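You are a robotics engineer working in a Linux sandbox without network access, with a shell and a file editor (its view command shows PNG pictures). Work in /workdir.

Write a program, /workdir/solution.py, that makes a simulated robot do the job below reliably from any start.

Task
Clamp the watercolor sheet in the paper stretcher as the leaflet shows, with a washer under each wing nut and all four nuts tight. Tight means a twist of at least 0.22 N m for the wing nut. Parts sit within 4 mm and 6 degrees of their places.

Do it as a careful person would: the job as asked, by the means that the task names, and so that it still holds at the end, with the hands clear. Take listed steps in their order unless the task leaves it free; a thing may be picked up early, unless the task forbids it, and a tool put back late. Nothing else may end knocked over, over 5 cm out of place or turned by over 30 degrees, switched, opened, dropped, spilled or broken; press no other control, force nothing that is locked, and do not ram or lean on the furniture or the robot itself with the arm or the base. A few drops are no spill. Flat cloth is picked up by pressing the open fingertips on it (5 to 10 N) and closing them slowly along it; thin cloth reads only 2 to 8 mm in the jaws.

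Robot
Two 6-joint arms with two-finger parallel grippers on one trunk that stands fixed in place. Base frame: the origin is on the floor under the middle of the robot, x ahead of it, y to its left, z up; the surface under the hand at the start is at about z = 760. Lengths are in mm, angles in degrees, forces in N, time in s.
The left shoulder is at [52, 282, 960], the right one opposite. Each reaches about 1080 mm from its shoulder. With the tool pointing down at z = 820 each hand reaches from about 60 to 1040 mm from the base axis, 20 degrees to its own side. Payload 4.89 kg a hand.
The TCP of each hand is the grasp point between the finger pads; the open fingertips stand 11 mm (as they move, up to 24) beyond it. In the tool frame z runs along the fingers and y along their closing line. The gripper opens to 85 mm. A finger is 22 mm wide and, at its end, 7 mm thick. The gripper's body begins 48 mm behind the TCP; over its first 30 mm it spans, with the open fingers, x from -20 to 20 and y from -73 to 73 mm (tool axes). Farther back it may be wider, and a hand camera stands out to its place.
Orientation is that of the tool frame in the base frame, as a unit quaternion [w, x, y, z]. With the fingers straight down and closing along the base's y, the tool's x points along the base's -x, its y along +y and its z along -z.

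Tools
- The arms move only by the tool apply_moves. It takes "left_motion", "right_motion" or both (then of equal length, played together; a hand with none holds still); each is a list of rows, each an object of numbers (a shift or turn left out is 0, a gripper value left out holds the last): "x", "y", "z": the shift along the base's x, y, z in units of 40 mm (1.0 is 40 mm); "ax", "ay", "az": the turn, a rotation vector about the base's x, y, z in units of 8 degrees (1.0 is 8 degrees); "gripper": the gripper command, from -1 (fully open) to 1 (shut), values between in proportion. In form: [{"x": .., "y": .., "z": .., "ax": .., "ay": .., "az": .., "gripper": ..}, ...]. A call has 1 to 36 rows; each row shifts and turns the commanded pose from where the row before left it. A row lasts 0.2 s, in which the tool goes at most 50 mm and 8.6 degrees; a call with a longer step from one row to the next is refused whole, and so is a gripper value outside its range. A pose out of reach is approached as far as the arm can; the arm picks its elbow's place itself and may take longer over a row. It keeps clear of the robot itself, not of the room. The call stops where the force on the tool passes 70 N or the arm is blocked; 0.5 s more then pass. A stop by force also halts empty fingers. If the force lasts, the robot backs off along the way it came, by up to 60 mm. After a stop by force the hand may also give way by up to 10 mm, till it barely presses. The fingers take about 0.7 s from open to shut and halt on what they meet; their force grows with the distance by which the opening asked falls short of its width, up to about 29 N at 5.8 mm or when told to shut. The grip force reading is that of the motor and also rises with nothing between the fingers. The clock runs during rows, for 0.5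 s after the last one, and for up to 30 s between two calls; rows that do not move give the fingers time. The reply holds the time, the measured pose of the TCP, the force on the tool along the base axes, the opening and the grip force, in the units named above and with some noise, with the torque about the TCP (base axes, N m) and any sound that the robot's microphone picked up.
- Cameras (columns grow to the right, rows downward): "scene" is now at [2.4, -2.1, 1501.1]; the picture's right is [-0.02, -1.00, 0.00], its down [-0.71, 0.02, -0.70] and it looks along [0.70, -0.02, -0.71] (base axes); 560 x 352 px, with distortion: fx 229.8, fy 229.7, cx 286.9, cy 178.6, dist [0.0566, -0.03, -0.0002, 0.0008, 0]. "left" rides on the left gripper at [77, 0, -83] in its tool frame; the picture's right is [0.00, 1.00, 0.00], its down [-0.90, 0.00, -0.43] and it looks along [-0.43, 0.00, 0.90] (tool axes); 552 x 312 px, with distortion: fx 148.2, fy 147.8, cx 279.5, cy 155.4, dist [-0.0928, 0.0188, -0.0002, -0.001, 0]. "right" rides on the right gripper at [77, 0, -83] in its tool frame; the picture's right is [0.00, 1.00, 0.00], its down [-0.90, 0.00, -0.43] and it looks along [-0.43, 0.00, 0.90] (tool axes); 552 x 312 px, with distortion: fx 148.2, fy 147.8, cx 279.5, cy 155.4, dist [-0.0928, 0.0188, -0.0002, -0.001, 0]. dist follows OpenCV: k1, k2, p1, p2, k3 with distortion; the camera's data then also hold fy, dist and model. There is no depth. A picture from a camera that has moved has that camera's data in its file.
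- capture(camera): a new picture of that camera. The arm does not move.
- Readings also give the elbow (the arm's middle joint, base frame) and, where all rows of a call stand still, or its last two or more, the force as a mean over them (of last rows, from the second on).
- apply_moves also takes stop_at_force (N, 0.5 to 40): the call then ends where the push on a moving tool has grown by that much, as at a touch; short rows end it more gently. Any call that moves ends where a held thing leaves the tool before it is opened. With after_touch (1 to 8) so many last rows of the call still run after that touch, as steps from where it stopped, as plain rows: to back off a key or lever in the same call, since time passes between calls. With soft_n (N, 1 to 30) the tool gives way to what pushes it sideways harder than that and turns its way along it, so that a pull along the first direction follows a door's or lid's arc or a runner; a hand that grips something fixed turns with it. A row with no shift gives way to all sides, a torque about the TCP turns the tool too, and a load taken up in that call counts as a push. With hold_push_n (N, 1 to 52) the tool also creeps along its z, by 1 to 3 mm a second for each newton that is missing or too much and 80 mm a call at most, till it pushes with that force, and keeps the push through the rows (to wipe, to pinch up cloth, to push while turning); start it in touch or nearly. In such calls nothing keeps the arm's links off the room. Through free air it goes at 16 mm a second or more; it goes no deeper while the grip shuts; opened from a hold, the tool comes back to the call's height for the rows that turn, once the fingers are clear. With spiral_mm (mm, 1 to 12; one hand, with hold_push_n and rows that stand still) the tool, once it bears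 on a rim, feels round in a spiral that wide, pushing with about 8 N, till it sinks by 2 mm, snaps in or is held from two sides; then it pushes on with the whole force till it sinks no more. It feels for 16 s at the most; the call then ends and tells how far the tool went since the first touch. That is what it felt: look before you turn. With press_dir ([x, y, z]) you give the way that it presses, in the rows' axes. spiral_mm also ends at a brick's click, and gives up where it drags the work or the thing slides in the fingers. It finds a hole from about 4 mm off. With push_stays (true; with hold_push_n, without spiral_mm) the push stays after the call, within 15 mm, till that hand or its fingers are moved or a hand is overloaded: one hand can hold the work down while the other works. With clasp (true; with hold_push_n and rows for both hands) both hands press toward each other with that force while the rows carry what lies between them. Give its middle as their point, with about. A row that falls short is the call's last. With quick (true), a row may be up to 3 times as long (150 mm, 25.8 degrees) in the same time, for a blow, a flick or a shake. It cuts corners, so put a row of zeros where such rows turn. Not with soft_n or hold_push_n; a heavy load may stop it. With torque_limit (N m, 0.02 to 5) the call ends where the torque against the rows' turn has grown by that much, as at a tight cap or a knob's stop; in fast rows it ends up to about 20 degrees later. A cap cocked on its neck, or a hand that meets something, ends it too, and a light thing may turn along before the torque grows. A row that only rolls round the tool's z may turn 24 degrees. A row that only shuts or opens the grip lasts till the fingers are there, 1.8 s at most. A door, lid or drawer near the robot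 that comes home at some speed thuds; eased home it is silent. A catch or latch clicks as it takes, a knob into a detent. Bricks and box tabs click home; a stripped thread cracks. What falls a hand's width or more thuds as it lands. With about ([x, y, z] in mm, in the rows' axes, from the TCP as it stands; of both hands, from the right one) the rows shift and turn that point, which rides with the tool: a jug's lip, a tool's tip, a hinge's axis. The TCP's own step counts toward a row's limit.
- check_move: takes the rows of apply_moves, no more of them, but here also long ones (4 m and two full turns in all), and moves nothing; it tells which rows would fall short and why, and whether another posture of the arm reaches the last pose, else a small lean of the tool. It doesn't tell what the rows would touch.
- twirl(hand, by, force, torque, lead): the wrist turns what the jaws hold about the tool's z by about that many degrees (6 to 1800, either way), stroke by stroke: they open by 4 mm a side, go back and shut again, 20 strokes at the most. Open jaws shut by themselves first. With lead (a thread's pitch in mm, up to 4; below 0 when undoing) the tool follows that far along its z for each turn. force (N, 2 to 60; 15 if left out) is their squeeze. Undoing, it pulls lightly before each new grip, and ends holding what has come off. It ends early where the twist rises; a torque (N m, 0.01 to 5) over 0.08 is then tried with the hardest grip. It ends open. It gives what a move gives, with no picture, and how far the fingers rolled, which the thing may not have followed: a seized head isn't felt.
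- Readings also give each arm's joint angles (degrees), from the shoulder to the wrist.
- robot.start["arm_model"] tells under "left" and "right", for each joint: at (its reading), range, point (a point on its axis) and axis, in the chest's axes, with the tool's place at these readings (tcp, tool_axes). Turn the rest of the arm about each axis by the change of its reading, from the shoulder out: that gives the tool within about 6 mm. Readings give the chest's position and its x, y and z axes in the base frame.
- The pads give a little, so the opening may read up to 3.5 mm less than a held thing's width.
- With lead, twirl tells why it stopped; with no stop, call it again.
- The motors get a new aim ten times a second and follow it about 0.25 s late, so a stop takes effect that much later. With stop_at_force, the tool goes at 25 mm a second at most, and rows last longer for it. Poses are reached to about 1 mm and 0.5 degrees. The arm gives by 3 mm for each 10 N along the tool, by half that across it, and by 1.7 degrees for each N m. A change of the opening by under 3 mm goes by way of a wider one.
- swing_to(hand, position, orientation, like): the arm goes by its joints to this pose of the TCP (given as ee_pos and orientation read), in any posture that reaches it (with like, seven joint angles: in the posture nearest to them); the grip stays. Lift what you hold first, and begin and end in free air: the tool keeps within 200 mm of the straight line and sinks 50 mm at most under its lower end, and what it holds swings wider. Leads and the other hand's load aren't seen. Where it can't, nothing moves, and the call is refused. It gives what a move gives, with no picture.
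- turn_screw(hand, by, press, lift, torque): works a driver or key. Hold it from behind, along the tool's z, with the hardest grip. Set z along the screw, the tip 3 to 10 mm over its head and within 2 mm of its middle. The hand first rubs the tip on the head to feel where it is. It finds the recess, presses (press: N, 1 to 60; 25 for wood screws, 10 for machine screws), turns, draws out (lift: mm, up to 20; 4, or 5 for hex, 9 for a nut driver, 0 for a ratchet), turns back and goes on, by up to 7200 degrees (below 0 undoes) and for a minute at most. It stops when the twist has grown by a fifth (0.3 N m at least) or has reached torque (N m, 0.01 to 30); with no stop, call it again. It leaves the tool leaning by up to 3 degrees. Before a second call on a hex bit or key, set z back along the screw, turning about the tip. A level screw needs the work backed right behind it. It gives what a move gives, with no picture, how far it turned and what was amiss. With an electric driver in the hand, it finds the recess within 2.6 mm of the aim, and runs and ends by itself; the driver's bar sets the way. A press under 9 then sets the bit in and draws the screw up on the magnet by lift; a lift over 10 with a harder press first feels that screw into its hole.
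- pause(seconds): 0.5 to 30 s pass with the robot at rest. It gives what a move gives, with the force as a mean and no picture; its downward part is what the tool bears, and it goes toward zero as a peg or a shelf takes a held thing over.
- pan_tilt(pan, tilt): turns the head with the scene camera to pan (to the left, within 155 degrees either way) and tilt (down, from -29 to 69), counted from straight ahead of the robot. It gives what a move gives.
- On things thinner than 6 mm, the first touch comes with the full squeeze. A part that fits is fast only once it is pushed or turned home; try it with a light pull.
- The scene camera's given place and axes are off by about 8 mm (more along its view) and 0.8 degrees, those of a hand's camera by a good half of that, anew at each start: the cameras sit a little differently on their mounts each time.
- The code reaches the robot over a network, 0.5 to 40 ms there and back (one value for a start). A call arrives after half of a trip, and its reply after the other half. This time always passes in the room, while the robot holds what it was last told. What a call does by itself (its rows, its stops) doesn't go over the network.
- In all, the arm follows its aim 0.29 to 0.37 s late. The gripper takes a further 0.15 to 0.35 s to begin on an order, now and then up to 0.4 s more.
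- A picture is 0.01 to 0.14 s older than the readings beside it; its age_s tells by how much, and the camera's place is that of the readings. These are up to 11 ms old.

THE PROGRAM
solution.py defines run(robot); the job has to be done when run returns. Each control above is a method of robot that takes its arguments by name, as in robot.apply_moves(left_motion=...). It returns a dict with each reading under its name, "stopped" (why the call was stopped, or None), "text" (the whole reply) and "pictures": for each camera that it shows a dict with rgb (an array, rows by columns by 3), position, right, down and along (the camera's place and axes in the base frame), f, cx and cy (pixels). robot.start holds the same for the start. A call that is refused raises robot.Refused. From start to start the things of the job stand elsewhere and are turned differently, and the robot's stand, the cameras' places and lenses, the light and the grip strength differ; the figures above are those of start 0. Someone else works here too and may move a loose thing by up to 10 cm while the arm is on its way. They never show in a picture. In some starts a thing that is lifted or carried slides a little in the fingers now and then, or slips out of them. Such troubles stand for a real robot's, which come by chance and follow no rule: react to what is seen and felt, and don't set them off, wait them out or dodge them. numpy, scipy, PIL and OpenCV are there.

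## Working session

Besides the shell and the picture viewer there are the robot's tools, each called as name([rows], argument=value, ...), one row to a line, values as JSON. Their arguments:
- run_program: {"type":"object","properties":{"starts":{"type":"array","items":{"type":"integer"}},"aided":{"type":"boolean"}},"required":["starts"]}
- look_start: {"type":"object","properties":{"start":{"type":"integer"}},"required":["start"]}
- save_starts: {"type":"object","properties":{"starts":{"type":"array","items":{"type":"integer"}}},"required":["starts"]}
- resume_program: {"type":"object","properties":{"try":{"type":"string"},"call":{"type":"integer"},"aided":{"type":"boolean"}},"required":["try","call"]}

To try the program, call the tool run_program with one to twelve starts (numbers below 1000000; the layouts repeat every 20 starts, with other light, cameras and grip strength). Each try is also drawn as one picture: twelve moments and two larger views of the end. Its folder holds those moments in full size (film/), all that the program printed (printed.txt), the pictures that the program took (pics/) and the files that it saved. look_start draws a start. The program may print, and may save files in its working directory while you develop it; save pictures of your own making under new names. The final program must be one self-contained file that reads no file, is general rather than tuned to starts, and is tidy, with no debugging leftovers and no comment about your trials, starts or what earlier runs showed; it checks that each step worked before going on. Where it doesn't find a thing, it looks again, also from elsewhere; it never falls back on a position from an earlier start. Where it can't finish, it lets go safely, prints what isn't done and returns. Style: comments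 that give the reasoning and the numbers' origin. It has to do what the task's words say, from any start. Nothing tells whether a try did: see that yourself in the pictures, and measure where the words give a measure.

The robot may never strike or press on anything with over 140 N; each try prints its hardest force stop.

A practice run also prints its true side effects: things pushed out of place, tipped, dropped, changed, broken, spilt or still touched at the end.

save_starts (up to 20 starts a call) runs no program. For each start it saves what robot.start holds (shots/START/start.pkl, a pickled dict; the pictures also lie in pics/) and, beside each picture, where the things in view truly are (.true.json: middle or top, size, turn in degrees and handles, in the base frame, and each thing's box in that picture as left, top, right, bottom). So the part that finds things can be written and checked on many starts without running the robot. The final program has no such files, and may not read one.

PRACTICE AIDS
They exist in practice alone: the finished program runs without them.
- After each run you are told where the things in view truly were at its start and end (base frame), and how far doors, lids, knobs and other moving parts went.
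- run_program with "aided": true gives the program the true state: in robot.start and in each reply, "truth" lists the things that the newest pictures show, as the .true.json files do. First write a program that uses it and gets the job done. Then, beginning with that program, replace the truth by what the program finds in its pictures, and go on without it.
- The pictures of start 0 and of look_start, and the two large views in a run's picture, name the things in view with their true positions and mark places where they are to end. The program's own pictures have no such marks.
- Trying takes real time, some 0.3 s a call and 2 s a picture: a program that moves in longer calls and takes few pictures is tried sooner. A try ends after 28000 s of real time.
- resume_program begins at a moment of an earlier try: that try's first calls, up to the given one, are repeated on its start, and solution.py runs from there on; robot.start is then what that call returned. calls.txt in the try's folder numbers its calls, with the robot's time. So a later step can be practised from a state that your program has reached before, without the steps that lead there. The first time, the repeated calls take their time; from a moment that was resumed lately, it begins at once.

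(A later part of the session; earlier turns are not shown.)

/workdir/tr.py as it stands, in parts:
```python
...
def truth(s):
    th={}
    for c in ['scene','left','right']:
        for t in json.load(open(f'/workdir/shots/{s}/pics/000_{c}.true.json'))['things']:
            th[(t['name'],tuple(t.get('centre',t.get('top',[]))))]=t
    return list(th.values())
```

```bash
cd /workdir; ls -la; ls src runs; cat src/a_geometry.py; cat src/b_vision.py
```

```text
total 92
drwxr-xr-x  8 agent agent 4096 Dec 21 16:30 .
drwxr-xr-x 22 root  root  4096 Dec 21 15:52 ..
-rw-r--r--  1 agent agent 2434 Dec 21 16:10 base.py
-rw-r--r--  1 agent agent 2116 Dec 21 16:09 cal1.py
-rw-r--r--  1 agent agent 1775 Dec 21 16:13 calf.py
-rw-r--r--  1 agent agent 1805 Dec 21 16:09 cam.py
-rw-r--r--  1 agent agent  701 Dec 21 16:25 data.py
-rw-r--r--  1 agent agent 1948 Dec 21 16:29 dev.py
-rw-r--r--  1 agent agent  176 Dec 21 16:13 fixL0.npy
-rw-r--r--  1 agent agent  176 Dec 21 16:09 fixR0.npy
-rw-r--r--  1 agent agent  978 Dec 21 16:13 m1.py
drwxr-xr-x  2 agent agent 4096 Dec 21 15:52 pics
drwxr-xr-x 15 agent agent 4096 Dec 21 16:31 runs
-rw-r--r--  1 agent agent  832 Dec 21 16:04 sh.py
drwxr-xr-x 22 agent agent 4096 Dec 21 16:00 shots
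-rw-r--r--  1 agent agent 4444 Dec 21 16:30 solution.py
drwxr-xr-x  2 agent agent 4096 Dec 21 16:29 src
drwxr-xr-x  3 agent agent 4096 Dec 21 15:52 start0
-rw-r--r--  1 agent agent  740 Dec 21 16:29 t1.py
-rw-r--r--  1 agent agent  384 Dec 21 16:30 t2.py
-rw-r--r--  1 agent agent  270 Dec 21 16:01 tr.py
drwxr-xr-x  2 agent agent 4096 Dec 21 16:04 v
runs:
002_start14
003_start0
004_start0
005_start0
006_start0
007_start22
007_start29
007_start33
007_start34
007_start35
007_start36
008_start22
008_start29

src:
a_geometry.py
b_vision.py
import itertools

import cv2
import numpy as np
from scipy.optimize import least_squares
from scipy.spatial.transform import Rotation

# ------------------------------------------------------------------------------------------
# Geometry.  Millimetres and degrees throughout; part sizes are measured from close pictures.
# ------------------------------------------------------------------------------------------
UP = np.array([0.0, 0.0, 1.0])
TABLE_Z = 760.0                 # given with the robot; the camera calibration refines it
CAMERA_IN_TOOL = np.array([77.0, 0.0, -83.0])
FULL_OPENING = 85.0

BASE_SIZE = (236.0, 170.0, 18.0)
STUD_X, STUD_Y, STUD_TOP = 92.0, 61.0, 47.0     # in the base's frame, from its underside
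SHEET_SIZE = (210.0, 148.0, 0.8)
BAR_WIDTH, BAR_HEIGHT = 26.0, 14.0              # the laps are 26 mm long and half as high
WASHER_RADIUS, WASHER_HEIGHT = 10.0, 5.0
HUB_HEIGHT, NUT_HEIGHT = 10.5, 20.0
BOARD_HEIGHT = 8.0                              # the grey boards that the parts come on


def vec(x=0.0, y=0.0, z=0.0):
    return np.array([x, y, z], float)


def unit(v):
    return v / np.linalg.norm(v, axis=-1, keepdims=True)


def turn(rotvec):
    return Rotation.from_rotvec(rotvec, degrees=True).as_matrix()


def rotvec(matrix):
    return Rotation.from_matrix(matrix).as_rotvec(degrees=True)


def wrap(angle, period=360.0):
    return (angle + period / 2) % period - period / 2


def heading(v):
    return float(np.degrees(np.arctan2(v[1], v[0])))


def lean(v):
    """Angle between a direction and straight up."""
    return float(np.degrees(np.arccos(np.clip(v[2], -1, 1))))


class Pose:
    """A place p and axes R (columns); a * b chains two poses, a(x) maps points."""

    def __init__(self, p=(0, 0, 0), R=np.eye(3)):
        self.p, self.R = np.array(p, float), np.array(R, float)

    def __call__(self, points):
        return np.asarray(points, float) @ self.R.T + self.p

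    def __mul__(self, other):
        return Pose(self(other.p), self.R @ other.R)

    def inverse(self):
        return Pose(-self.R.T @ self.p, self.R.T)

    def moved(self, shift, spin=(0, 0, 0)):
        """Shifted, and turned about its own place; both along the outer frame's axes."""
        return Pose(self.p + shift, turn(spin) @ self.R)

    @property
    def yaw(self):
        return heading(self.R[:, 0])


def flat(p, yaw=0.0):
    return Pose(p, turn(UP * yaw))


def downward(yaw=0.0, tilt=0.0):
    """Tool axes with the fingers down.  The camera looks along yaw; tilt swings them back."""
    return turn(UP * yaw) @ turn((0, tilt, 0)) @ np.diag([-1.0, 1.0, -1.0])


def fingertip(opening):
    """How far the tips stand beyond the TCP: they swing on 57 mm links, from 11 to 24 mm."""
    return 24.2 - 57.0 + np.sqrt(57.0 ** 2 - (opening / 2 - 6.0) ** 2)


def box(xs, ys, zs):
    return np.array(list(itertools.product(xs, ys, zs)), float)


def disc(radius, z, centre=(0.0, 0.0), corners=24):
    a = np.linspace(0, 2 * np.pi, corners, endpoint=False)
    return np.c_[centre[0] + radius * np.cos(a), centre[1] + radius * np.sin(a), np.full(corners, z)]


class Shape:
    """A part as convex solids (corner lists), the rims of its holes, and a test for its colour."""

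    def __init__(self, name, colour, solids, holes=(), spacing=4.0):
        self.name, self.colour, self.solids, self.holes = name, colour, solids, holes
        self.spacing = spacing
        self.corners = np.concatenate(solids)


def bar_shape(name, hole_x, lap_zs):
    half, sides = BAR_WIDTH / 2, (-BAR_WIDTH / 2, BAR_WIDTH / 2)
    solids = [box((half - hole_x, hole_x - half), sides, (-7, 7)),
              box((-hole_x - half, hole_x + half), sides, lap_zs)]
    shape = Shape(name, "mahogany", solids, [disc(3.5, lap_zs[1], (s * hole_x, 0), 12) for s in (1, -1)], 3.0)
    shape.hole_x, shape.lap_zs = hole_x, lap_zs
    return shape


def wing(side):
    profile = [(5.5, 3), (11, 4.5), (16, 10), (17, 14), (15.5, 18.5), (13, 20), (9.5, 19.5), (7, 15), (5.5, 10)]
    return np.array([(side * r, y, z) for r, z in profile for y in (-1.8, 1.8)])


STUDS = np.array([(STUD_X, STUD_Y), (-STUD_X, -STUD_Y), (STUD_X, -STUD_Y), (-STUD_X, STUD_Y)])

# Frames: x along the length (the wings), z up; the origin is under the middle, for bars in it.
BASE = Shape("stretcher", "pine", [box((-118, 118), (-85, 85), (0, BASE_SIZE[2]))])
SHEET = Shape("sheet", "white", [box((-105, 105), (-74, 74), (0, SHEET_SIZE[2]))],
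              [disc(4.5, SHEET_SIZE[2], s, 12) for s in STUDS])
SHORT_BAR = bar_shape("short bar", STUD_Y, (-7, 0))
LONG_BAR = bar_shape("long bar", STUD_X, (0, 7))
WASHER = Shape("washer", "white", [np.r_[disc(WASHER_RADIUS, 0), disc(WASHER_RADIUS, WASHER_HEIGHT)]], (), 1.5)
NUT = Shape("wing nut", "brass", [np.r_[disc(7.0, 0), disc(6.3, HUB_HEIGHT)], wing(1), wing(-1)], (), 1.2)


# ------------------------------------------------------------------------------------------
# Pictures
# ------------------------------------------------------------------------------------------
def ramp(x, low, high):
    return np.clip((x - low) / (high - low), 0.0, 1.0)


def sample(image, uv, how=cv2.INTER_LINEAR):
    uv = np.asarray(uv, np.float32)
    return cv2.remap(image, uv[..., 0], uv[..., 1], how)


def peak_offset(before, at, after):
    """Where a parabola through three samples peaks, from the middle one."""
    return np.clip((before - after) / np.minimum(2 * (before - 2 * at + after), -1e-9), -0.5, 0.5)


class View:
    """One picture with its camera; `tool` and `opening` tell where the own fingers hide things."""

    def __init__(self, picture, mount=np.zeros(6), cast=None, tool=None, opening=FULL_OPENING):
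        self.rgb = np.asarray(picture["rgb"], np.float32)
        u, _, vt = np.linalg.svd(np.array([picture[k] for k in ("right", "down", "along")], float).T)
        self.given = Pose(picture["position"], u @ vt)
        self.focal = np.array([picture["f"], picture.get("fy", picture["f"])])
        self.middle = np.array([picture["cx"], picture["cy"]])
        self.dist = np.array(picture.get("dist", np.zeros(5)), float)
        self.tool, self.opening = tool, opening
        self.cast = self.own_cast() if cast is None else cast
        self.set_mount(mount)

    def set_mount(self, mount):
        """Corrects the given camera pose by a shift and a turn in the camera's own axes."""
        self.camera = self.given * Pose(mount[:3], turn(mount[3:6]))
        self.cache = {}

    def own_cast(self):
        """The median log colour ratios: most of the room is near grey, so this is the cast."""
        part = self.rgb[:self.rgb.shape[0] * 2 // 3] + 3
        return np.median(np.log(part[..., :2] / part[..., 1:]).reshape(-1, 2), axis=0)

    def distort(self, x, y):
        k1, k2, p1, p2, k3 = self.dist
        r2 = x * x + y * y
        gain = 1 + r2 * (k1 + r2 * (k2 + r2 * k3))
        return (x * gain + 2 * p1 * x * y + p2 * (r2 + 2 * x * x),
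                y * gain + p1 * (r2 + 2 * y * y) + 2 * p2 * x * y)

    def project(self, points):
        q = (np.asarray(points, float) - self.camera.p) @ self.camera.R
        # The lens polynomial folds back far outside the picture, so such points are pushed away.
        off_axis = np.hypot(q[..., 0], q[..., 1])
        limit = 2.4 if self.dist[1] >= 0 else 1.6
        depth = np.maximum(q[..., 2], off_axis / limit + 1e-6)
        uv = np.stack(self.distort(q[..., 0] / depth, q[..., 1] / depth), -1) * self.focal
        return self.middle + uv * np.where(depth > q[..., 2], 3.0, 1.0)[..., None]

    def plan(self, image, area, z, step=1.0, how=cv2.INTER_LINEAR):
        """The image as seen from above on the level z; rows run along x, columns along y."""
        x, y = np.meshgrid(np.arange(area[0], area[1], step), np.arange(area[2], area[3], step), indexing="ij")
        return sample(image, self.project(np.stack([x, y, np.full_like(x, z)], -1)), how)

    def paint(self, solids, pose, grow=0):
        """The mask of convex solids; their edges are cut up because the lens bends them."""
        mask = np.zeros(self.rgb.shape[:2], np.uint8)
        for solid in solids:
            ring = pose(solid)[self.hull(pose(solid))]
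            dense = np.linspace(ring, np.roll(ring, -1, 0), 8, endpoint=False).swapaxes(0, 1)
            cv2.fillPoly(mask, [np.int32(self.project(dense.reshape(-1, 3)) * 8)], 1, shift=3)
        return cv2.dilate(mask, np.ones((2 * grow + 1,) * 2, np.uint8))

    def gnomonic(self, points, toward):
        """Central projection on a plane that faces `toward`; straight lines stay straight."""
        axis = unit(toward - self.camera.p)
        across = unit(np.cross(self.camera.R[:, 1], axis))
        d = points - self.camera.p
        return 1000 * np.c_[d @ across, d @ np.cross(axis, across)] / np.maximum(d @ axis, 1.0)[:, None]

    def hull(self, points):
        xy = self.gnomonic(points, points.mean(0)).astype(np.float32)
        return cv2.convexHull(xy, returnPoints=False).ravel()

    @property
    def clear(self):
        """1 where the picture shows the room, 0 at its border and on the own gripper."""
        if "clear" not in self.cache:
            mask = np.zeros(self.rgb.shape[:2], np.uint8)
            mask[2:-2, 20:-20] = 1
            if self.tool is not None:
                tip, gap = fingertip(self.opening), self.opening / 2
                solids = [box((-20, 20), (-75, 75), (-75, tip - 62))]
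                for s in (1, -1):
                    solids.append(box((-11, 11), (s * gap, s * (gap + 8)), (tip - 40, tip)))
                    solids.append(np.r_[box((-11, 11), (s * gap, s * (gap + 9)), (tip - 8,)),
                                        box((-18, 18), (s * gap, s * (gap + 22)), (tip - 42,)),
                                        box((-20, 20), (0, s * 72), (-70,))])
                mask[self.paint(solids, self.tool, 2) > 0] = 0
            self.cache["clear"] = mask
        return self.cache["clear"]

    def colour(self, name):
        """How much each pixel looks like a material, 0 to 1, from log ratios less the cast.

        As (red/green, green/blue) the cloth reads (0, 0), the grey boards (-0.06, -0.12), the
        base (0.06, 0.12), the bars (0.25, 0.1), red print (0.7, -0.2) and brass (0.2, 0.8).
        """
        if name not in self.cache:
            rgb = cv2.GaussianBlur(self.rgb, (0, 0), 0.6) + 3
            red = np.log(rgb[..., 0] / rgb[..., 1]) - self.cast[0]
            yellow = np.log(rgb[..., 1] / rgb[..., 2]) - self.cast[1]
            light = np.log(rgb[..., 1] / np.median(rgb[:rgb.shape[0] * 2 // 3, :, 1]))
            if name == "pine":
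                like = ramp(red + yellow, 0.03, 0.16) * ramp(red, 0.22, 0.14) * ramp(yellow, 0.45, 0.3)
            elif name == "mahogany":
                like = (ramp(red, 0.06, 0.17) * ramp(red - yellow, -0.12, -0.02) * ramp(red - yellow, 0.5, 0.35)
                        * ramp(yellow, -0.16, -0.08))
            elif name == "brass":
                like = ramp(yellow + 0.25 * np.clip(-light, -0.5, 0.6), 0.3, 0.6) * ramp(red, 0.5, 0.35)
            else:
                like = ramp(light, -0.1, 0.7) * ramp(red + yellow, 0.12, 0.04)
            self.cache[name] = like.astype(np.float32)
        return self.cache[name]


def calibrate(views, area, table_z, free_height):
    """Finds how a hand camera really sits, from the cloth's print seen in several poses.

    The right mount makes all views agree on the table's plane.  Returns the mount, the table's
    height, and the median disagreement that is left (mm).
    """
    guess, half = np.r_[np.zeros(6), table_z], 10
    for reach in (26, 4, 3):        # the given mount can put the print 25 mm off
        for view in views:
            view.set_mount(guess)
        plans = [v.plan(v.rgb.mean(2), area, guess[6], 1.0, cv2.INTER_CUBIC) for v in views]
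        margin = np.ones((2 * (half + min(reach, 12)) + 1,) * 2, np.uint8)
        usable = [cv2.erode(v.plan(v.clear, area, guess[6], 1.0, cv2.INTER_NEAREST), margin, borderValue=0)
                  for v in views]
        padded = [cv2.copyMakeBorder(p, *[reach] * 4, cv2.BORDER_REPLICATE) for p in plans]
        pairs = []
        for i, j in itertools.combinations(range(len(views)), 2):
            corners = cv2.goodFeaturesToTrack(plans[i], 100, 0.01, 10, mask=usable[i] & usable[j], blockSize=9)
            found = []
            for c, r in ([] if corners is None else corners[:, 0].astype(int)):
                match = cv2.matchTemplate(
                    padded[j][r - half:r + half + 2 * reach + 1, c - half:c + half + 2 * reach + 1],
                    plans[i][r - half:r + half + 1, c - half:c + half + 1], cv2.TM_CCOEFF_NORMED)
                a, b = np.unravel_index(match.argmax(), match.shape)
                if match[a, b] > 0.85 and 0 < a < 2 * reach and 0 < b < 2 * reach:
                    spot = vec(area[0] + r, area[2] + c, guess[6])
                    found.append((spot, spot + vec(a - reach + peak_offset(*match[a - 1:a + 2, b]),
                                                   b - reach + peak_offset(*match[a, b - 1:b + 2]))))
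            if found:
                pairs.append([(views[k].given, views[k].camera.inverse()(spots))
                              for k, spots in zip((i, j), np.swapaxes(found, 0, 1))])
        if sum(len(pair[0][1]) for pair in pairs) < 40:
            return np.zeros(6), table_z, np.inf

        def landing(x, given, rays):
            camera = given * Pose(x[:3], turn(x[3:6]))
            rays = rays @ camera.R.T
            return camera.p[:2] + rays[:, :2] * (x[6] - camera.p[2]) / rays[:, 2:]

        def misfit(x):
            gaps = [(landing(x, *a) - landing(x, *b)).ravel() for a, b in pairs]
            return np.concatenate(gaps + [np.full(20, (x[6] - table_z) * (0.02 if free_height else 3.0))])

        result = least_squares(misfit, guess, loss="cauchy", f_scale=0.4 if reach < 10 else 1.0)
        guess = result.x
    return guess[:6], guess[6], float(np.median(np.abs(result.fun)))


# ------------------------------------------------------------------------------------------
# Fitting a part's outline to pictures
# ------------------------------------------------------------------------------------------
ON_LEVEL = (50, 50, 0, 0, 0, 30)        # how freely a fit may shift (mm) and turn (degrees)
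ANY_WAY = (50, 50, 50, 30, 30, 30)


def outline(shape, pose, view):
    """Points of the part on its visible outline, and the picture's direction out of the part."""
    solids = [pose(s) for s in shape.solids]
    middle = pose(shape.corners).mean(0)
    flats = [view.gnomonic(s, middle).astype(np.float32) for s in solids]
    hulls = [cv2.convexHull(f, returnPoints=False).ravel() for f in flats]
    rings = [(k, solids[k][h], 1) for k, h in enumerate(hulls)]
    rings += [(None, pose(rim)[view.hull(pose(rim))], -1) for rim in shape.holes if pose.R[2, 2] > 0]
    points, ahead, signs, on_hole = [], [], [], []
    for k, ring, sign in rings:
        edges = np.roll(ring, -1, 0) - ring
        lengths = np.linalg.norm(edges, axis=1)
        ends = np.cumsum(lengths)
        along = np.arange(0.5 * shape.spacing, ends[-1], shape.spacing if sign > 0 else 1.5)
        n = np.searchsorted(ends, along)
        spots = ring[n] + edges[n] * (1 - (ends[n] - along) / lengths[n])[:, None]
        xy = view.gnomonic(spots, middle)
        outward = view.gnomonic(spots + 0.1 * unit(edges[n]), middle) - xy
        outward = unit(np.c_[outward[:, 1], -outward[:, 0]] + 1e-12)
        keep = np.ones(len(spots), bool)
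        if k is not None:       # where another of its solids lies right outside, there is no outline
            probes = xy + outward * 700 / np.linalg.norm(middle - view.camera.p)
            for other, (f, h) in enumerate(zip(flats, hulls)):
                if other != k:
                    keep &= [cv2.pointPolygonTest(f[h], (float(x), float(y)), False) < 0 for x, y in probes]
        points.append(spots[keep])
        ahead.append(spots[keep] + 0.1 * unit(edges[n])[keep])
        signs.append(np.full(keep.sum(), sign))
    points, ahead, signs = map(np.concatenate, (points, ahead, signs))
    tangent = unit(view.project(ahead) - view.project(points) + 1e-12)
    return points, np.c_[tangent[:, 1], -tangent[:, 0]] * signs[:, None], signs < 0


def find_edges(shape, pose, view, reach, clear):
    """Looks up to `reach` pixels across the outline for the part's edge.

    An edge is where the colour changes most while the part's own colour ends.  Returns the
    points, their directions, where the edge was found and how plain it is there (0 to 1).
    """
    points, normals, on_hole = outline(shape, pose, view)
    uv = view.project(points)
    steps = np.arange(-reach - 2.5, reach + 2.6, 0.5)
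    seen = sample(clear, uv[:, None] + normals[:, None] * vec(-2, 0, 2)[:, None], cv2.INTER_NEAREST).all(1)
    if seen.sum() < 4:
        return points[:0], normals[:0], uv[:0], np.zeros(0)
    points, normals, uv, on_hole = points[seen], normals[seen], uv[seen], on_hole[seen]
    lines = uv[:, None] + normals[:, None] * steps[:, None]
    sideways = 0.8 * np.c_[normals[:, 1], -normals[:, 0]][:, None]
    rgb = sum(sample(view.rgb, lines + s * sideways, cv2.INTER_CUBIC) for s in (-1, 0, 1)) / 3
    like = sample(view.colour(shape.colour), lines)
    if shape.colour == "mahogany":      # a bar's hole shows its own dark wall, so it goes by brightness
        light = rgb.mean(2)
        like[on_hole] = (light / (light.max(1, keepdims=True) + 1))[on_hole]
    n = len(steps)
    ending = sum(like[:, 5 - k:n - 5 - k] - like[:, 5 + k:n - 5 + k] for k in (2, 3, 4, 5)) / 4
    change = np.linalg.norm(rgb[:, 6:n - 4] - rgb[:, 4:n - 6], axis=2)
    inner = steps[5:-5]
    score = np.maximum(ending, 0) * change * np.exp(-0.5 * (inner / (reach + 0.5)) ** 2)
    score *= sample(clear, lines[:, 5:-5], cv2.INTER_NEAREST)
    rows, best = np.arange(len(uv)), np.clip(score.argmax(1), 1, len(inner) - 2)
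    plain = ramp(ending[rows, best], 0.08, 0.35) * ramp(change[rows, best], 1.5, 6.0)
    for _ in range(2):                  # climb to the steepest point, which blur does not shift
        near = np.stack([change[rows, best + k] for k in (-1, 0, 1)])
        best = np.clip(best + near.argmax(0) - 1, 1, len(inner) - 2)
    offset = inner[best] + 0.5 * peak_offset(*(change[rows, best + k] for k in (-1, 0, 1)))
    return points, normals, uv + normals * offset[:, None], plain


def fit(shape, start, views, freedom=ANY_WAY, reaches=(6, 4, 2, 1.5), axes=np.eye(3), hidden=()):
    """Moves a part's pose until its outline lies on the edges in the pictures.

    `freedom` is the expected size of the shifts along and the turns about `axes` (0: none);
    `hidden` lists (shape, pose) of things in front.  The returned pose carries `quality`, the
    share of its visible outline that lies on an edge, and `seen`, that outline's point count.
    """
    freedom = np.array(freedom, float)
    masks = []
    for view in views:
        mask = view.clear.copy()
        for other, where in hidden:
            mask[view.paint(other.solids, where, 2) > 0] = 0
        masks.append(mask)

    def posed(x):
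        return start.moved(axes @ (x[:3] * freedom[:3]), axes @ (x[3:] * freedom[3:]))

    def gaps(x, found):
        pose = posed(x)
        return np.concatenate([((v.project(pose(local)) - at) * normals).sum(1) for v, local, normals, at in found])

    x = np.zeros(6)
    for reach in reaches:
        pose, found, plain = posed(x), [], []
        for view, mask in zip(views, masks):
            points, normals, at, clarity = find_edges(shape, pose, view, reach, mask)
            found.append((view, pose.inverse()(points), normals, at))
            plain.append(clarity)
        plain = np.concatenate(plain)
        gap = gaps(x, found)
        if len(gap) == 0:
            break
        slope = np.stack([(gaps(x + 1e-3 * e, found) - gap) / 1e-3 for e in np.eye(6)], 1)
        step = np.zeros(6)
        for scale in np.geomspace(reach, max(0.3, reach / 4), 6):
            # Neighbouring points err together, hence an error of a whole pixel for each of them.
            weight = plain / (1 + ((gap + slope @ step) / scale) ** 2)
            step = -np.linalg.solve(slope.T @ (weight[:, None] * slope) + np.eye(6), slope.T @ (weight * gap) + x)
        x = x + step
    pose = posed(x)
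    gap = gaps(x, found)
    pose.seen = len(gap)
    pose.quality = float(np.mean(plain * ramp(np.abs(gap), 1.0, 0.5))) if len(gap) >= 12 else 0.0
    return pose
```

```bash
cd /workdir; cat dev.py; cat sh.py; cat base.py; cat tr.py; cat solution.py | tail -80
```

```text
import sys,glob,os,pickle,json,time
exec(open('/workdir/src/a_geometry.py').read()); exec(open('/workdir/src/b_vision.py').read())
if os.path.exists('/workdir/src/c_finding.py'): exec(open('/workdir/src/c_finding.py').read())
from sh import sheet
np.set_printoptions(precision=2,suppress=True,linewidth=160)
def loadrun(d,redo=False):
    D=pickle.load(open(d+'/data.pkl','rb'))
    V={n:View(p,tool=Pose(*pose)) for n,c,p,pose in D['tags']}
    for n,c,p,pose in D['tags']: V[n].hand=c
    T=D['truth']; get=lambda n:[t for t in T if t['name']==n]
    P=np.array(get('watercolor sheet')[0]['centre']); x=P[0]-36; yb=P[1]-590
    if redo or not os.path.exists(d+'/fix2.npy'):
        t=time.time()
        fr,z,e=calibrate([V['R%d'%i] for i in range(5)],(x-170,x+130,yb-360,yb+200),760,True); print(fr,z,e)
        fl,z,e=calibrate([V['L%d'%i] for i in range(1,5)],(x-170,x+130,P[1]-220,P[1]+330),760,True); print(fl,z,e,time.time()-t)
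        np.save(d+'/fix2.npy',np.array([fl,fr]))
    fl,fr=np.load(d+'/fix2.npy')
    cast={'right':np.median([V['R%d'%i].cast for i in range(5)],0),'left':np.median([V['L%d'%i].cast for i in range(1,5)],0)}
    for v in V.values(): v.cast=cast[v.hand]; v.set_mount(fl if v.hand=='left' else fr)
    return V,get,D,x,yb
def draw(v,items,k=3,crop=None,gain=1.4,pad=15,size=None):
    im=np.clip(cv2.resize(v.rgb,None,fx=k,fy=k,interpolation=cv2.INTER_CUBIC)*gain,0,255).astype('u1'); al=[]
    for s,p in items:
        pts,n,_=outline(s,p,v); uv=v.project(pts); al.append(uv)
        for a in uv:
            if abs(a).max()<2000: cv2.circle(im,(int((a[0]+.5)*k),int((a[1]+.5)*k)),1,(0,255,0),-1)
    if size:
        c=(np.median(np.concatenate(al),0)*k).astype(int); im=cv2.copyMakeBorder(im,size,size,size,size,0); c=np.clip(c,0,[552*k,312*k])
        return im[c[1]+size-size//2:c[1]+size+size//2,c[0]+size-size//2:c[0]+size+size//2]
    if crop: im=im[crop[1]*k:crop[3]*k,crop[0]*k:crop[2]*k]
    return im
import sys,pickle,numpy as np,cv2
from PIL import Image
def load(f):
    if f.endswith('.pkl'): return pickle.load(open(f,'rb'))['pic']['rgb']
    return np.array(Image.open(f).convert('RGB'))
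def sheet(files,crop=None,k=3,cols=2,out='/workdir/v/a.png',gain=1):
    ims=[]
    for f in files:
        a=load(f) if isinstance(f,str) else f
        if crop: a=a[crop[1]:crop[3],crop[0]:crop[2]]
        a=cv2.resize(a,None,fx=k,fy=k,interpolation=cv2.INTER_CUBIC)
        if gain!=1: a=np.clip(a*float(gain),0,255).astype(np.uint8)
        ims.append(a)
    h=max(a.shape[0] for a in ims); w=max(a.shape[1] for a in ims)
    rows=(len(ims)+cols-1)//cols
    W=np.zeros((rows*h,cols*w,3),np.uint8)
    for i,a in enumerate(ims): W[(i//cols)*h:(i//cols)*h+a.shape[0],(i%cols)*w:(i%cols)*w+a.shape[1]]=a
    Image.fromarray(W).save(out)
import numpy as np, cv2, time, pickle, json
from scipy.spatial.transform import Rotation as Rot

def R_of(q): return Rot.from_quat([q[1],q[2],q[3],q[0]]).as_matrix()
DOWN=np.diag([-1.,1,-1])
def Rz(a): return Rot.from_euler('z',a,degrees=True).as_matrix()
def Ry(a): return Rot.from_euler('y',a,degrees=True).as_matrix()
def Rx(a): return Rot.from_euler('x',a,degrees=True).as_matrix()
np.set_printoptions(precision=1,suppress=True)
class Bot:
    def __init__(s,robot):
        s.r=robot; s.last=robot.start; s.n=0
        s.cmd={h:s.pose(h) for h in ('left','right')}
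    def pose(s,h): return np.array(s.last[h+'_ee_pos'],float),R_of(s.last[h+'_orientation'])
    def rows(s,h,p,R=None,step=45,grip=None,n=None,rstep=8):
        p0,R0=s.cmd[h]
        if R is None: R=R0
        d=np.array(p,float)-p0; rv=np.degrees(Rot.from_matrix(R@R0.T).as_rotvec())
        n=n or max(1,int(np.ceil(max(np.linalg.norm(d)/step,np.linalg.norm(rv)/rstep))))
        row=dict(x=d[0]/n/40,y=d[1]/n/40,z=d[2]/n/40,ax=rv[0]/n/8,ay=rv[1]/n/8,az=rv[2]/n/8)
        if grip is not None: row['gripper']=grip
        return [dict(row) for _ in range(n)]
    def log(s,h,tag=''):
        l=s.last; p,R=s.pose(h)
        print('%.1f'%l['time_s'],tag,h[0],p,'e',p-s.cmd[h][0],np.degrees(Rot.from_matrix(R@s.cmd[h][1].T).as_rotvec()),'F',l[h+'_force'],'T',l[h+'_ft_torque'],'w',l[h+'_grip_width'],l[h+'_gripper_force'],l['stopped'] or '',l.get('sound',''))
    def do(s,h,rows,**k):
        s.last=s.r.apply_moves(**{h+'_motion':rows},**k)
        p,R=s.cmd[h]
        for r in rows:
            p=p+40*np.array([r.get(a,0) for a in 'xyz']); R=Rot.from_rotvec([8*r.get('a'+a,0) for a in 'xyz'],degrees=True).as_matrix()@R
        s.cmd[h]=(p,R)
        s.log(h)
        if s.last['stopped'] or 'hold_push_n' in k or 'soft_n' in k: s.cmd[h]=s.pose(h)
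        return s.last
    def go(s,h,p,R=None,step=45,grip=None,n=None,rest=0,**k):
        return s.do(h,s.rows(h,p,R,step,grip,n)+[{}]*rest,**k)
    def grip(s,h,w,n=1):
        return s.do(h,[dict(gripper=1-2*w/85)]*n)
    def shot(s,c,name):
        l=s.r.capture(camera=c); p=l['pictures'][c]
        d={k:v for k,v in s.last.items() if k!='pictures'}; d['pic']={k:p[k] for k in p}
        pickle.dump(d,open(name+'.pkl','wb'))
        return p
    def cam(s,h,c,yaw,tilt,name,roll=0):
        R=Rz(yaw)@Ry(tilt)@Rx(roll)@DOWN
        s.go(h,np.array(c)-R@np.array([77,0,-83.]),R,rest=2); s.shot(h,name)
import json,pickle
def truth(s):
    th={}
    for c in ['scene','left','right']:
        for t in json.load(open(f'/workdir/shots/{s}/pics/000_{c}.true.json'))['things']:
            th[(t['name'],tuple(t.get('centre',t.get('top',[]))))]=t
    return list(th.values())
import numpy as np, cv2, time, pickle, json
from scipy.spatial.transform import Rotation as Rot

def R_of(q): return Rot.from_quat([q[1],q[2],q[3],q[0]]).as_matrix()
DOWN=np.diag([-1.,1,-1])
def Rz(a): return Rot.from_euler('z',a,degrees=True).as_matrix()
def Ry(a): return Rot.from_euler('y',a,degrees=True).as_matrix()
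def Rx(a): return Rot.from_euler('x',a,degrees=True).as_matrix()
np.set_printoptions(precision=1,suppress=True)
class Bot:
    def __init__(s,robot):
        s.r=robot; s.last=robot.start; s.n=0
        s.cmd={h:s.pose(h) for h in ('left','right')}
    def pose(s,h): return np.array(s.last[h+'_ee_pos'],float),R_of(s.last[h+'_orientation'])
    def rows(s,h,p,R=None,step=45,grip=None,n=None,rstep=8):
        p0,R0=s.cmd[h]
        if R is None: R=R0
        d=np.array(p,float)-p0; rv=np.degrees(Rot.from_matrix(R@R0.T).as_rotvec())
        n=n or max(1,int(np.ceil(max(np.linalg.norm(d)/step,np.linalg.norm(rv)/rstep))))
        row=dict(x=d[0]/n/40,y=d[1]/n/40,z=d[2]/n/40,ax=rv[0]/n/8,ay=rv[1]/n/8,az=rv[2]/n/8)
        if grip is not None: row['gripper']=grip
        return [dict(row) for _ in range(n)]
    def log(s,h,tag=''):
        l=s.last; p,R=s.pose(h)
        print('%.1f'%l['time_s'],tag,h[0],p,'e',p-s.cmd[h][0],np.degrees(Rot.from_matrix(R@s.cmd[h][1].T).as_rotvec()),'F',l[h+'_force'],'T',l[h+'_ft_torque'],'w',l[h+'_grip_width'],l[h+'_gripper_force'],l['stopped'] or '',l.get('sound',''))
    def do(s,h,rows,**k):
        s.last=s.r.apply_moves(**{h+'_motion':rows},**k)
        p,R=s.cmd[h]
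        for r in rows:
            p=p+40*np.array([r.get(a,0) for a in 'xyz']); R=Rot.from_rotvec([8*r.get('a'+a,0) for a in 'xyz'],degrees=True).as_matrix()@R
        s.cmd[h]=(p,R)
        s.log(h)
        if s.last['stopped'] or 'hold_push_n' in k or 'soft_n' in k: s.cmd[h]=s.pose(h)
        return s.last
    def go(s,h,p,R=None,step=45,grip=None,n=None,rest=0,**k):
        return s.do(h,s.rows(h,p,R,step,grip,n)+[{}]*rest,**k)
    def grip(s,h,w,n=1):
        return s.do(h,[dict(gripper=1-2*w/85)]*n)
    def shot(s,c,name):
        l=s.r.capture(camera=c); p=l['pictures'][c]
        d={k:v for k,v in s.last.items() if k!='pictures'}; d['pic']={k:p[k] for k in p}
        pickle.dump(d,open(name+'.pkl','wb'))
        return p
    def cam(s,h,c,yaw,tilt,name,roll=0):
        R=Rz(yaw)@Ry(tilt)@Rx(roll)@DOWN
        s.go(h,np.array(c)-R@np.array([77,0,-83.]),R,rest=2); s.shot(h,name)
def run(robot):
    b=Bot(robot); T=robot.start['truth']; t0=time.time()
    b.log=lambda *a: None
    tags=[]
    def shot(c,name):
        p=robot.capture(camera=c)['pictures'][c]; tags.append((name,c,{k:p[k] for k in p},b.pose(c)))
    def pose(c,yaw,tilt):
        R=Rz(yaw)@Ry(tilt)@DOWN
        return np.array(c,float)-R@np.array([77,0,-83.]),R
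    def both(l,r,rest=6):
        n=max(len(b.rows('left',*l)),len(b.rows('right',*r)))
        b.last=robot.apply_moves(left_motion=b.rows('left',*l,n=n)+[{}]*rest,right_motion=b.rows('right',*r,n=n)+[{}]*rest)
        b.cmd={'left':l,'right':r}
    get=lambda n:[t for t in T if t['name']==n]
    S=np.array(get('paper stretcher')[0]['centre']); P=np.array(get('watercolor sheet')[0]['centre'])
    x=P[0]-36; yb=P[1]-590; yp=P[1]
    L=[([x-70,yp+40,1000],0,0),([x-20,yp+30,960],80,15),([x-20,yp+190,960],-80,0),([x-90,yp+110,910],0,-25)]
    Rr=[([x-70,yb+110,1010],0,0),([x-70,yb-150,1010],0,0),([x-30,yb-200,970],80,15),([x-30,yb-70,970],-80,0),([x-100,yb-170,910],0,-25)]
    L=[L[0]]+L
    for i,(l,r) in enumerate(zip(L,Rr)):
        both(pose(*l),pose(*r))
        if i: shot('left','L%d'%i)
        shot('right','R%d'%i)
    both(pose([x-60,yp,930],0,0),pose([S[0]-45,S[1],950],0,0),0)
    for i in range(6):
        shot('right','base%d'%i); print(b.last['time_s'],tags[-1][2]['position'],list(tags[-1][2]['along']),tags[-1][2]['age_s'])
        b.last=robot.pause(seconds=0.5)
    shot('left','sheet')
    for i,(c,yaw) in enumerate([([S[0],S[1]-30,950],85),([S[0],S[1]+30,950],-85),([S[0]-45,S[1],1000],0)]):
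        b.go('right',*pose(c,yaw,0),rest=6); shot('right','rb%d'%i)
    b.go('right',[x,yb,900],DOWN)
    for i,(c,yaw) in enumerate([([S[0]-45,S[1],950],0),([S[0],S[1]-30,950],85),([S[0],S[1]+30,950],-85),([S[0]-45,S[1],1000],0)]):
        b.go('left',*pose(c,yaw,0),rest=6); shot('left','lb%d'%i)
    pickle.dump(dict(tags=tags,truth=T,start={c:{k:p[k] for k in p} for c,p in robot.start['pictures'].items()}),open('data.pkl','wb'))
```

View /workdir/start0/pics/000_scene.png

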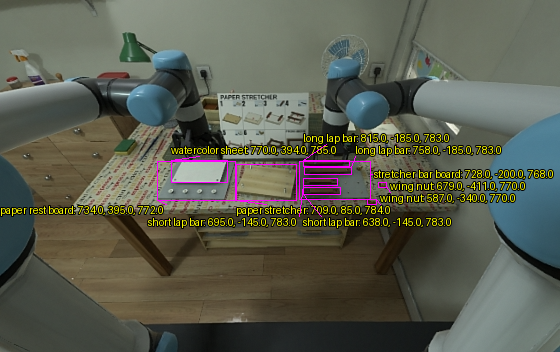

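```bash
cd /workdir; python3 -c "
import tr
for t in tr.truth(0): print(t)
"; ls runs/007_start22 runs/007_start22/pics | head -60; cat t1.py; cat t2.py
```

```text
{'name': 'paper stretcher', 'centre': [709.0, 85.0, 784.0], 'size': [236.0, 170.0, 47.0], 'yaw': -100.0, 'tilt': 0, 'foot_top_z': [760.0, 807.0], 'box': [317, 133, 426, 208]}
{'name': 'watercolor sheet', 'centre': [770.0, 394.0, 785.0], 'size': [210.0, 148.0, 1.0], 'yaw': -92.0, 'tilt': 0, 'foot_top_z': [784.0, 785.0], 'box': [420, 170, 525, 213]}
{'name': 'short lap bar', 'centre': [638.0, -145.0, 783.0], 'size': [148.0, 26.0, 14.0], 'yaw': -90.0, 'tilt': 0, 'foot_top_z': [776.0, 790.0], 'box': [248, 144, 315, 157]}
{'name': 'long lap bar', 'centre': [758.0, -185.0, 783.0], 'size': [210.0, 26.0, 14.0], 'yaw': -90.0, 'tilt': 0, 'foot_top_z': [776.0, 790.0], 'box': [230, 187, 307, 199]}
{'name': 'short lap bar', 'centre': [695.0, -145.0, 783.0], 'size': [148.0, 26.0, 14.0], 'yaw': -90.0, 'tilt': 0, 'foot_top_z': [776.0, 790.0], 'box': [250, 166, 312, 178]}
{'name': 'long lap bar', 'centre': [815.0, -185.0, 783.0], 'size': [210.0, 26.0, 14.0], 'yaw': -90.0, 'tilt': 0, 'foot_top_z': [776.0, 790.0], 'box': [228, 203, 305, 213]}
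{'name': 'nylon washer', 'centre': [652.0, 487.0, 777.0], 'size': [20.0, 20.0, 5.0], 'yaw': -92.0, 'tilt': 0, 'foot_top_z': [775.0, 780.0], 'box': [522, 151, 539, 160]}
{'name': 'nylon washer', 'centre': [650.0, 427.0, 777.0], 'size': [20.0, 20.0, 5.0], 'yaw': -92.0, 'tilt': 0, 'foot_top_z': [775.0, 780.0], 'box': [497, 151, 510, 158]}
{'name': 'nylon washer', 'centre': [648.0, 367.0, 777.0], 'size': [20.0, 20.0, 5.0], 'yaw': -92.0, 'tilt': 0, 'foot_top_z': [775.0, 780.0], 'box': [474, 150, 485, 157]}
{'name': 'nylon washer', 'centre': [646.0, 307.0, 777.0], 'size': [20.0, 20.0, 5.0], 'yaw': -92.0, 'tilt': 0, 'foot_top_z': [775.0, 780.0], 'box': [454, 149, 463, 157]}
{'name': 'wing nut', 'centre': [782.0, -396.0, 770.0], 'size': [34.0, 14.0, 20.0], 'yaw': -62.0, 'tilt': 0, 'foot_top_z': [760.0, 780.0]}
{'name': 'wing nut', 'centre': [587.0, -340.0, 770.0], 'size': [34.0, 14.0, 20.0], 'yaw': 68.0, 'tilt': 0, 'foot_top_z': [760.0, 780.0], 'box': [184, 122, 200, 132]}
{'name': 'wing nut', 'centre': [679.0, -411.0, 770.0], 'size': [34.0, 14.0, 20.0], 'yaw': 56.0, 'tilt': 0, 'foot_top_z': [760.0, 780.0], 'box': [167, 159, 182, 168]}
{'name': 'wing nut', 'centre': [779.0, -335.0, 778.0], 'size': [34.0, 14.0, 20.0], 'yaw': -70.0, 'tilt': 0, 'foot_top_z': [768.0, 788.0]}
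{'name': 'stretcher bar board', 'centre': [728.0, -200.0, 768.0], 'size': [280.0, 235.0, 16.0], 'yaw': -90.0, 'tilt': 0, 'foot_top_z': [760.0, 776.0], 'box': [197, 135, 319, 212]}
{'name': 'paper rest board', 'centre': [734.0, 395.0, 772.0], 'size': [280.0, 235.0, 24.0], 'yaw': -92.0, 'tilt': 0, 'foot_top_z': [760.0, 784.0], 'box': [404, 138, 566, 212]}
runs/007_start22:
calls.txt
data.pkl
film
film.png
fix.npy
fix2.npy
pics
printed.txt
solution.py

runs/007_start22/pics:
000_left.json
000_left.png
000_right.json
000_right.png
000_scene.json
000_scene.png
002_right.json
002_right.png
004_left.json
004_left.png
005_right.json
005_right.png
008_left.json
008_left.png
009_right.json
009_right.png
012_left.json
012_left.png
013_right.json
013_right.png
015_left.json
015_left.png
016_right.json
016_right.png
019_left.json
019_left.png
020_right.json
020_right.png
023_right.json
023_right.png
025_right.json
025_right.png
028_right.json
028_right.png
030_right.json
030_right.png
032_right.json
032_right.png
035_right.json
035_right.png
037_right.json
037_right.png
039_right.json
039_right.png
042_right.json
042_right.png
044_right.json
044_right.png
from dev import *
for d in sorted(glob.glob('runs/007*')):
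    V,get,D,x,yb=loadrun(d)
    t=get('paper stretcher')[0]; p0=flat(vec(*t['centre'][:2],760),t['yaw'])
    print(d,p0.p,p0.yaw)
    for names,fr in ((['base'],ON_LEVEL),(['base'],(50,50,50,0,0,30)),(['R0'],ON_LEVEL),(['sheet'],ON_LEVEL),(['L1'],ON_LEVEL)):
        p=fit(BASE,p0.moved((3,-3,0),(0,0,1)),[V[n] for n in names],fr); print('   base',names,p.p,round(p.yaw,2),round(p.quality,2),p.seen)
    t=get('watercolor sheet')[0]; p0=flat(vec(*t['centre'][:2],784),t['yaw'])
    for names in (['sheet'],['L1','L2','L3','L4','sheet']):
        p=fit(SHEET,p0.moved((3,-3,0),(0,0,1)),[V[n] for n in names]); print('   sheet',p.p-p0.p,rotvec(p.R@p0.R.T),round(p.quality,2),p.seen)
from dev import *
for d in sorted(glob.glob('runs/008*')):
    V,get,D,x,yb=loadrun(d)
    t=get('paper stretcher')[0]; p0=flat(vec(*t['centre'][:2],760),t['yaw'])
    print(d,p0.p,p0.yaw)
    for n in V:
        if n[:2] in ('ba','rb','lb'):
            p=fit(BASE,p0.moved((3,-3,0),(0,0,1)),[V[n]],(50,50,50,0,0,30)); print('   base',n,p.p,round(p.yaw,2),round(p.quality,2),p.seen)
```

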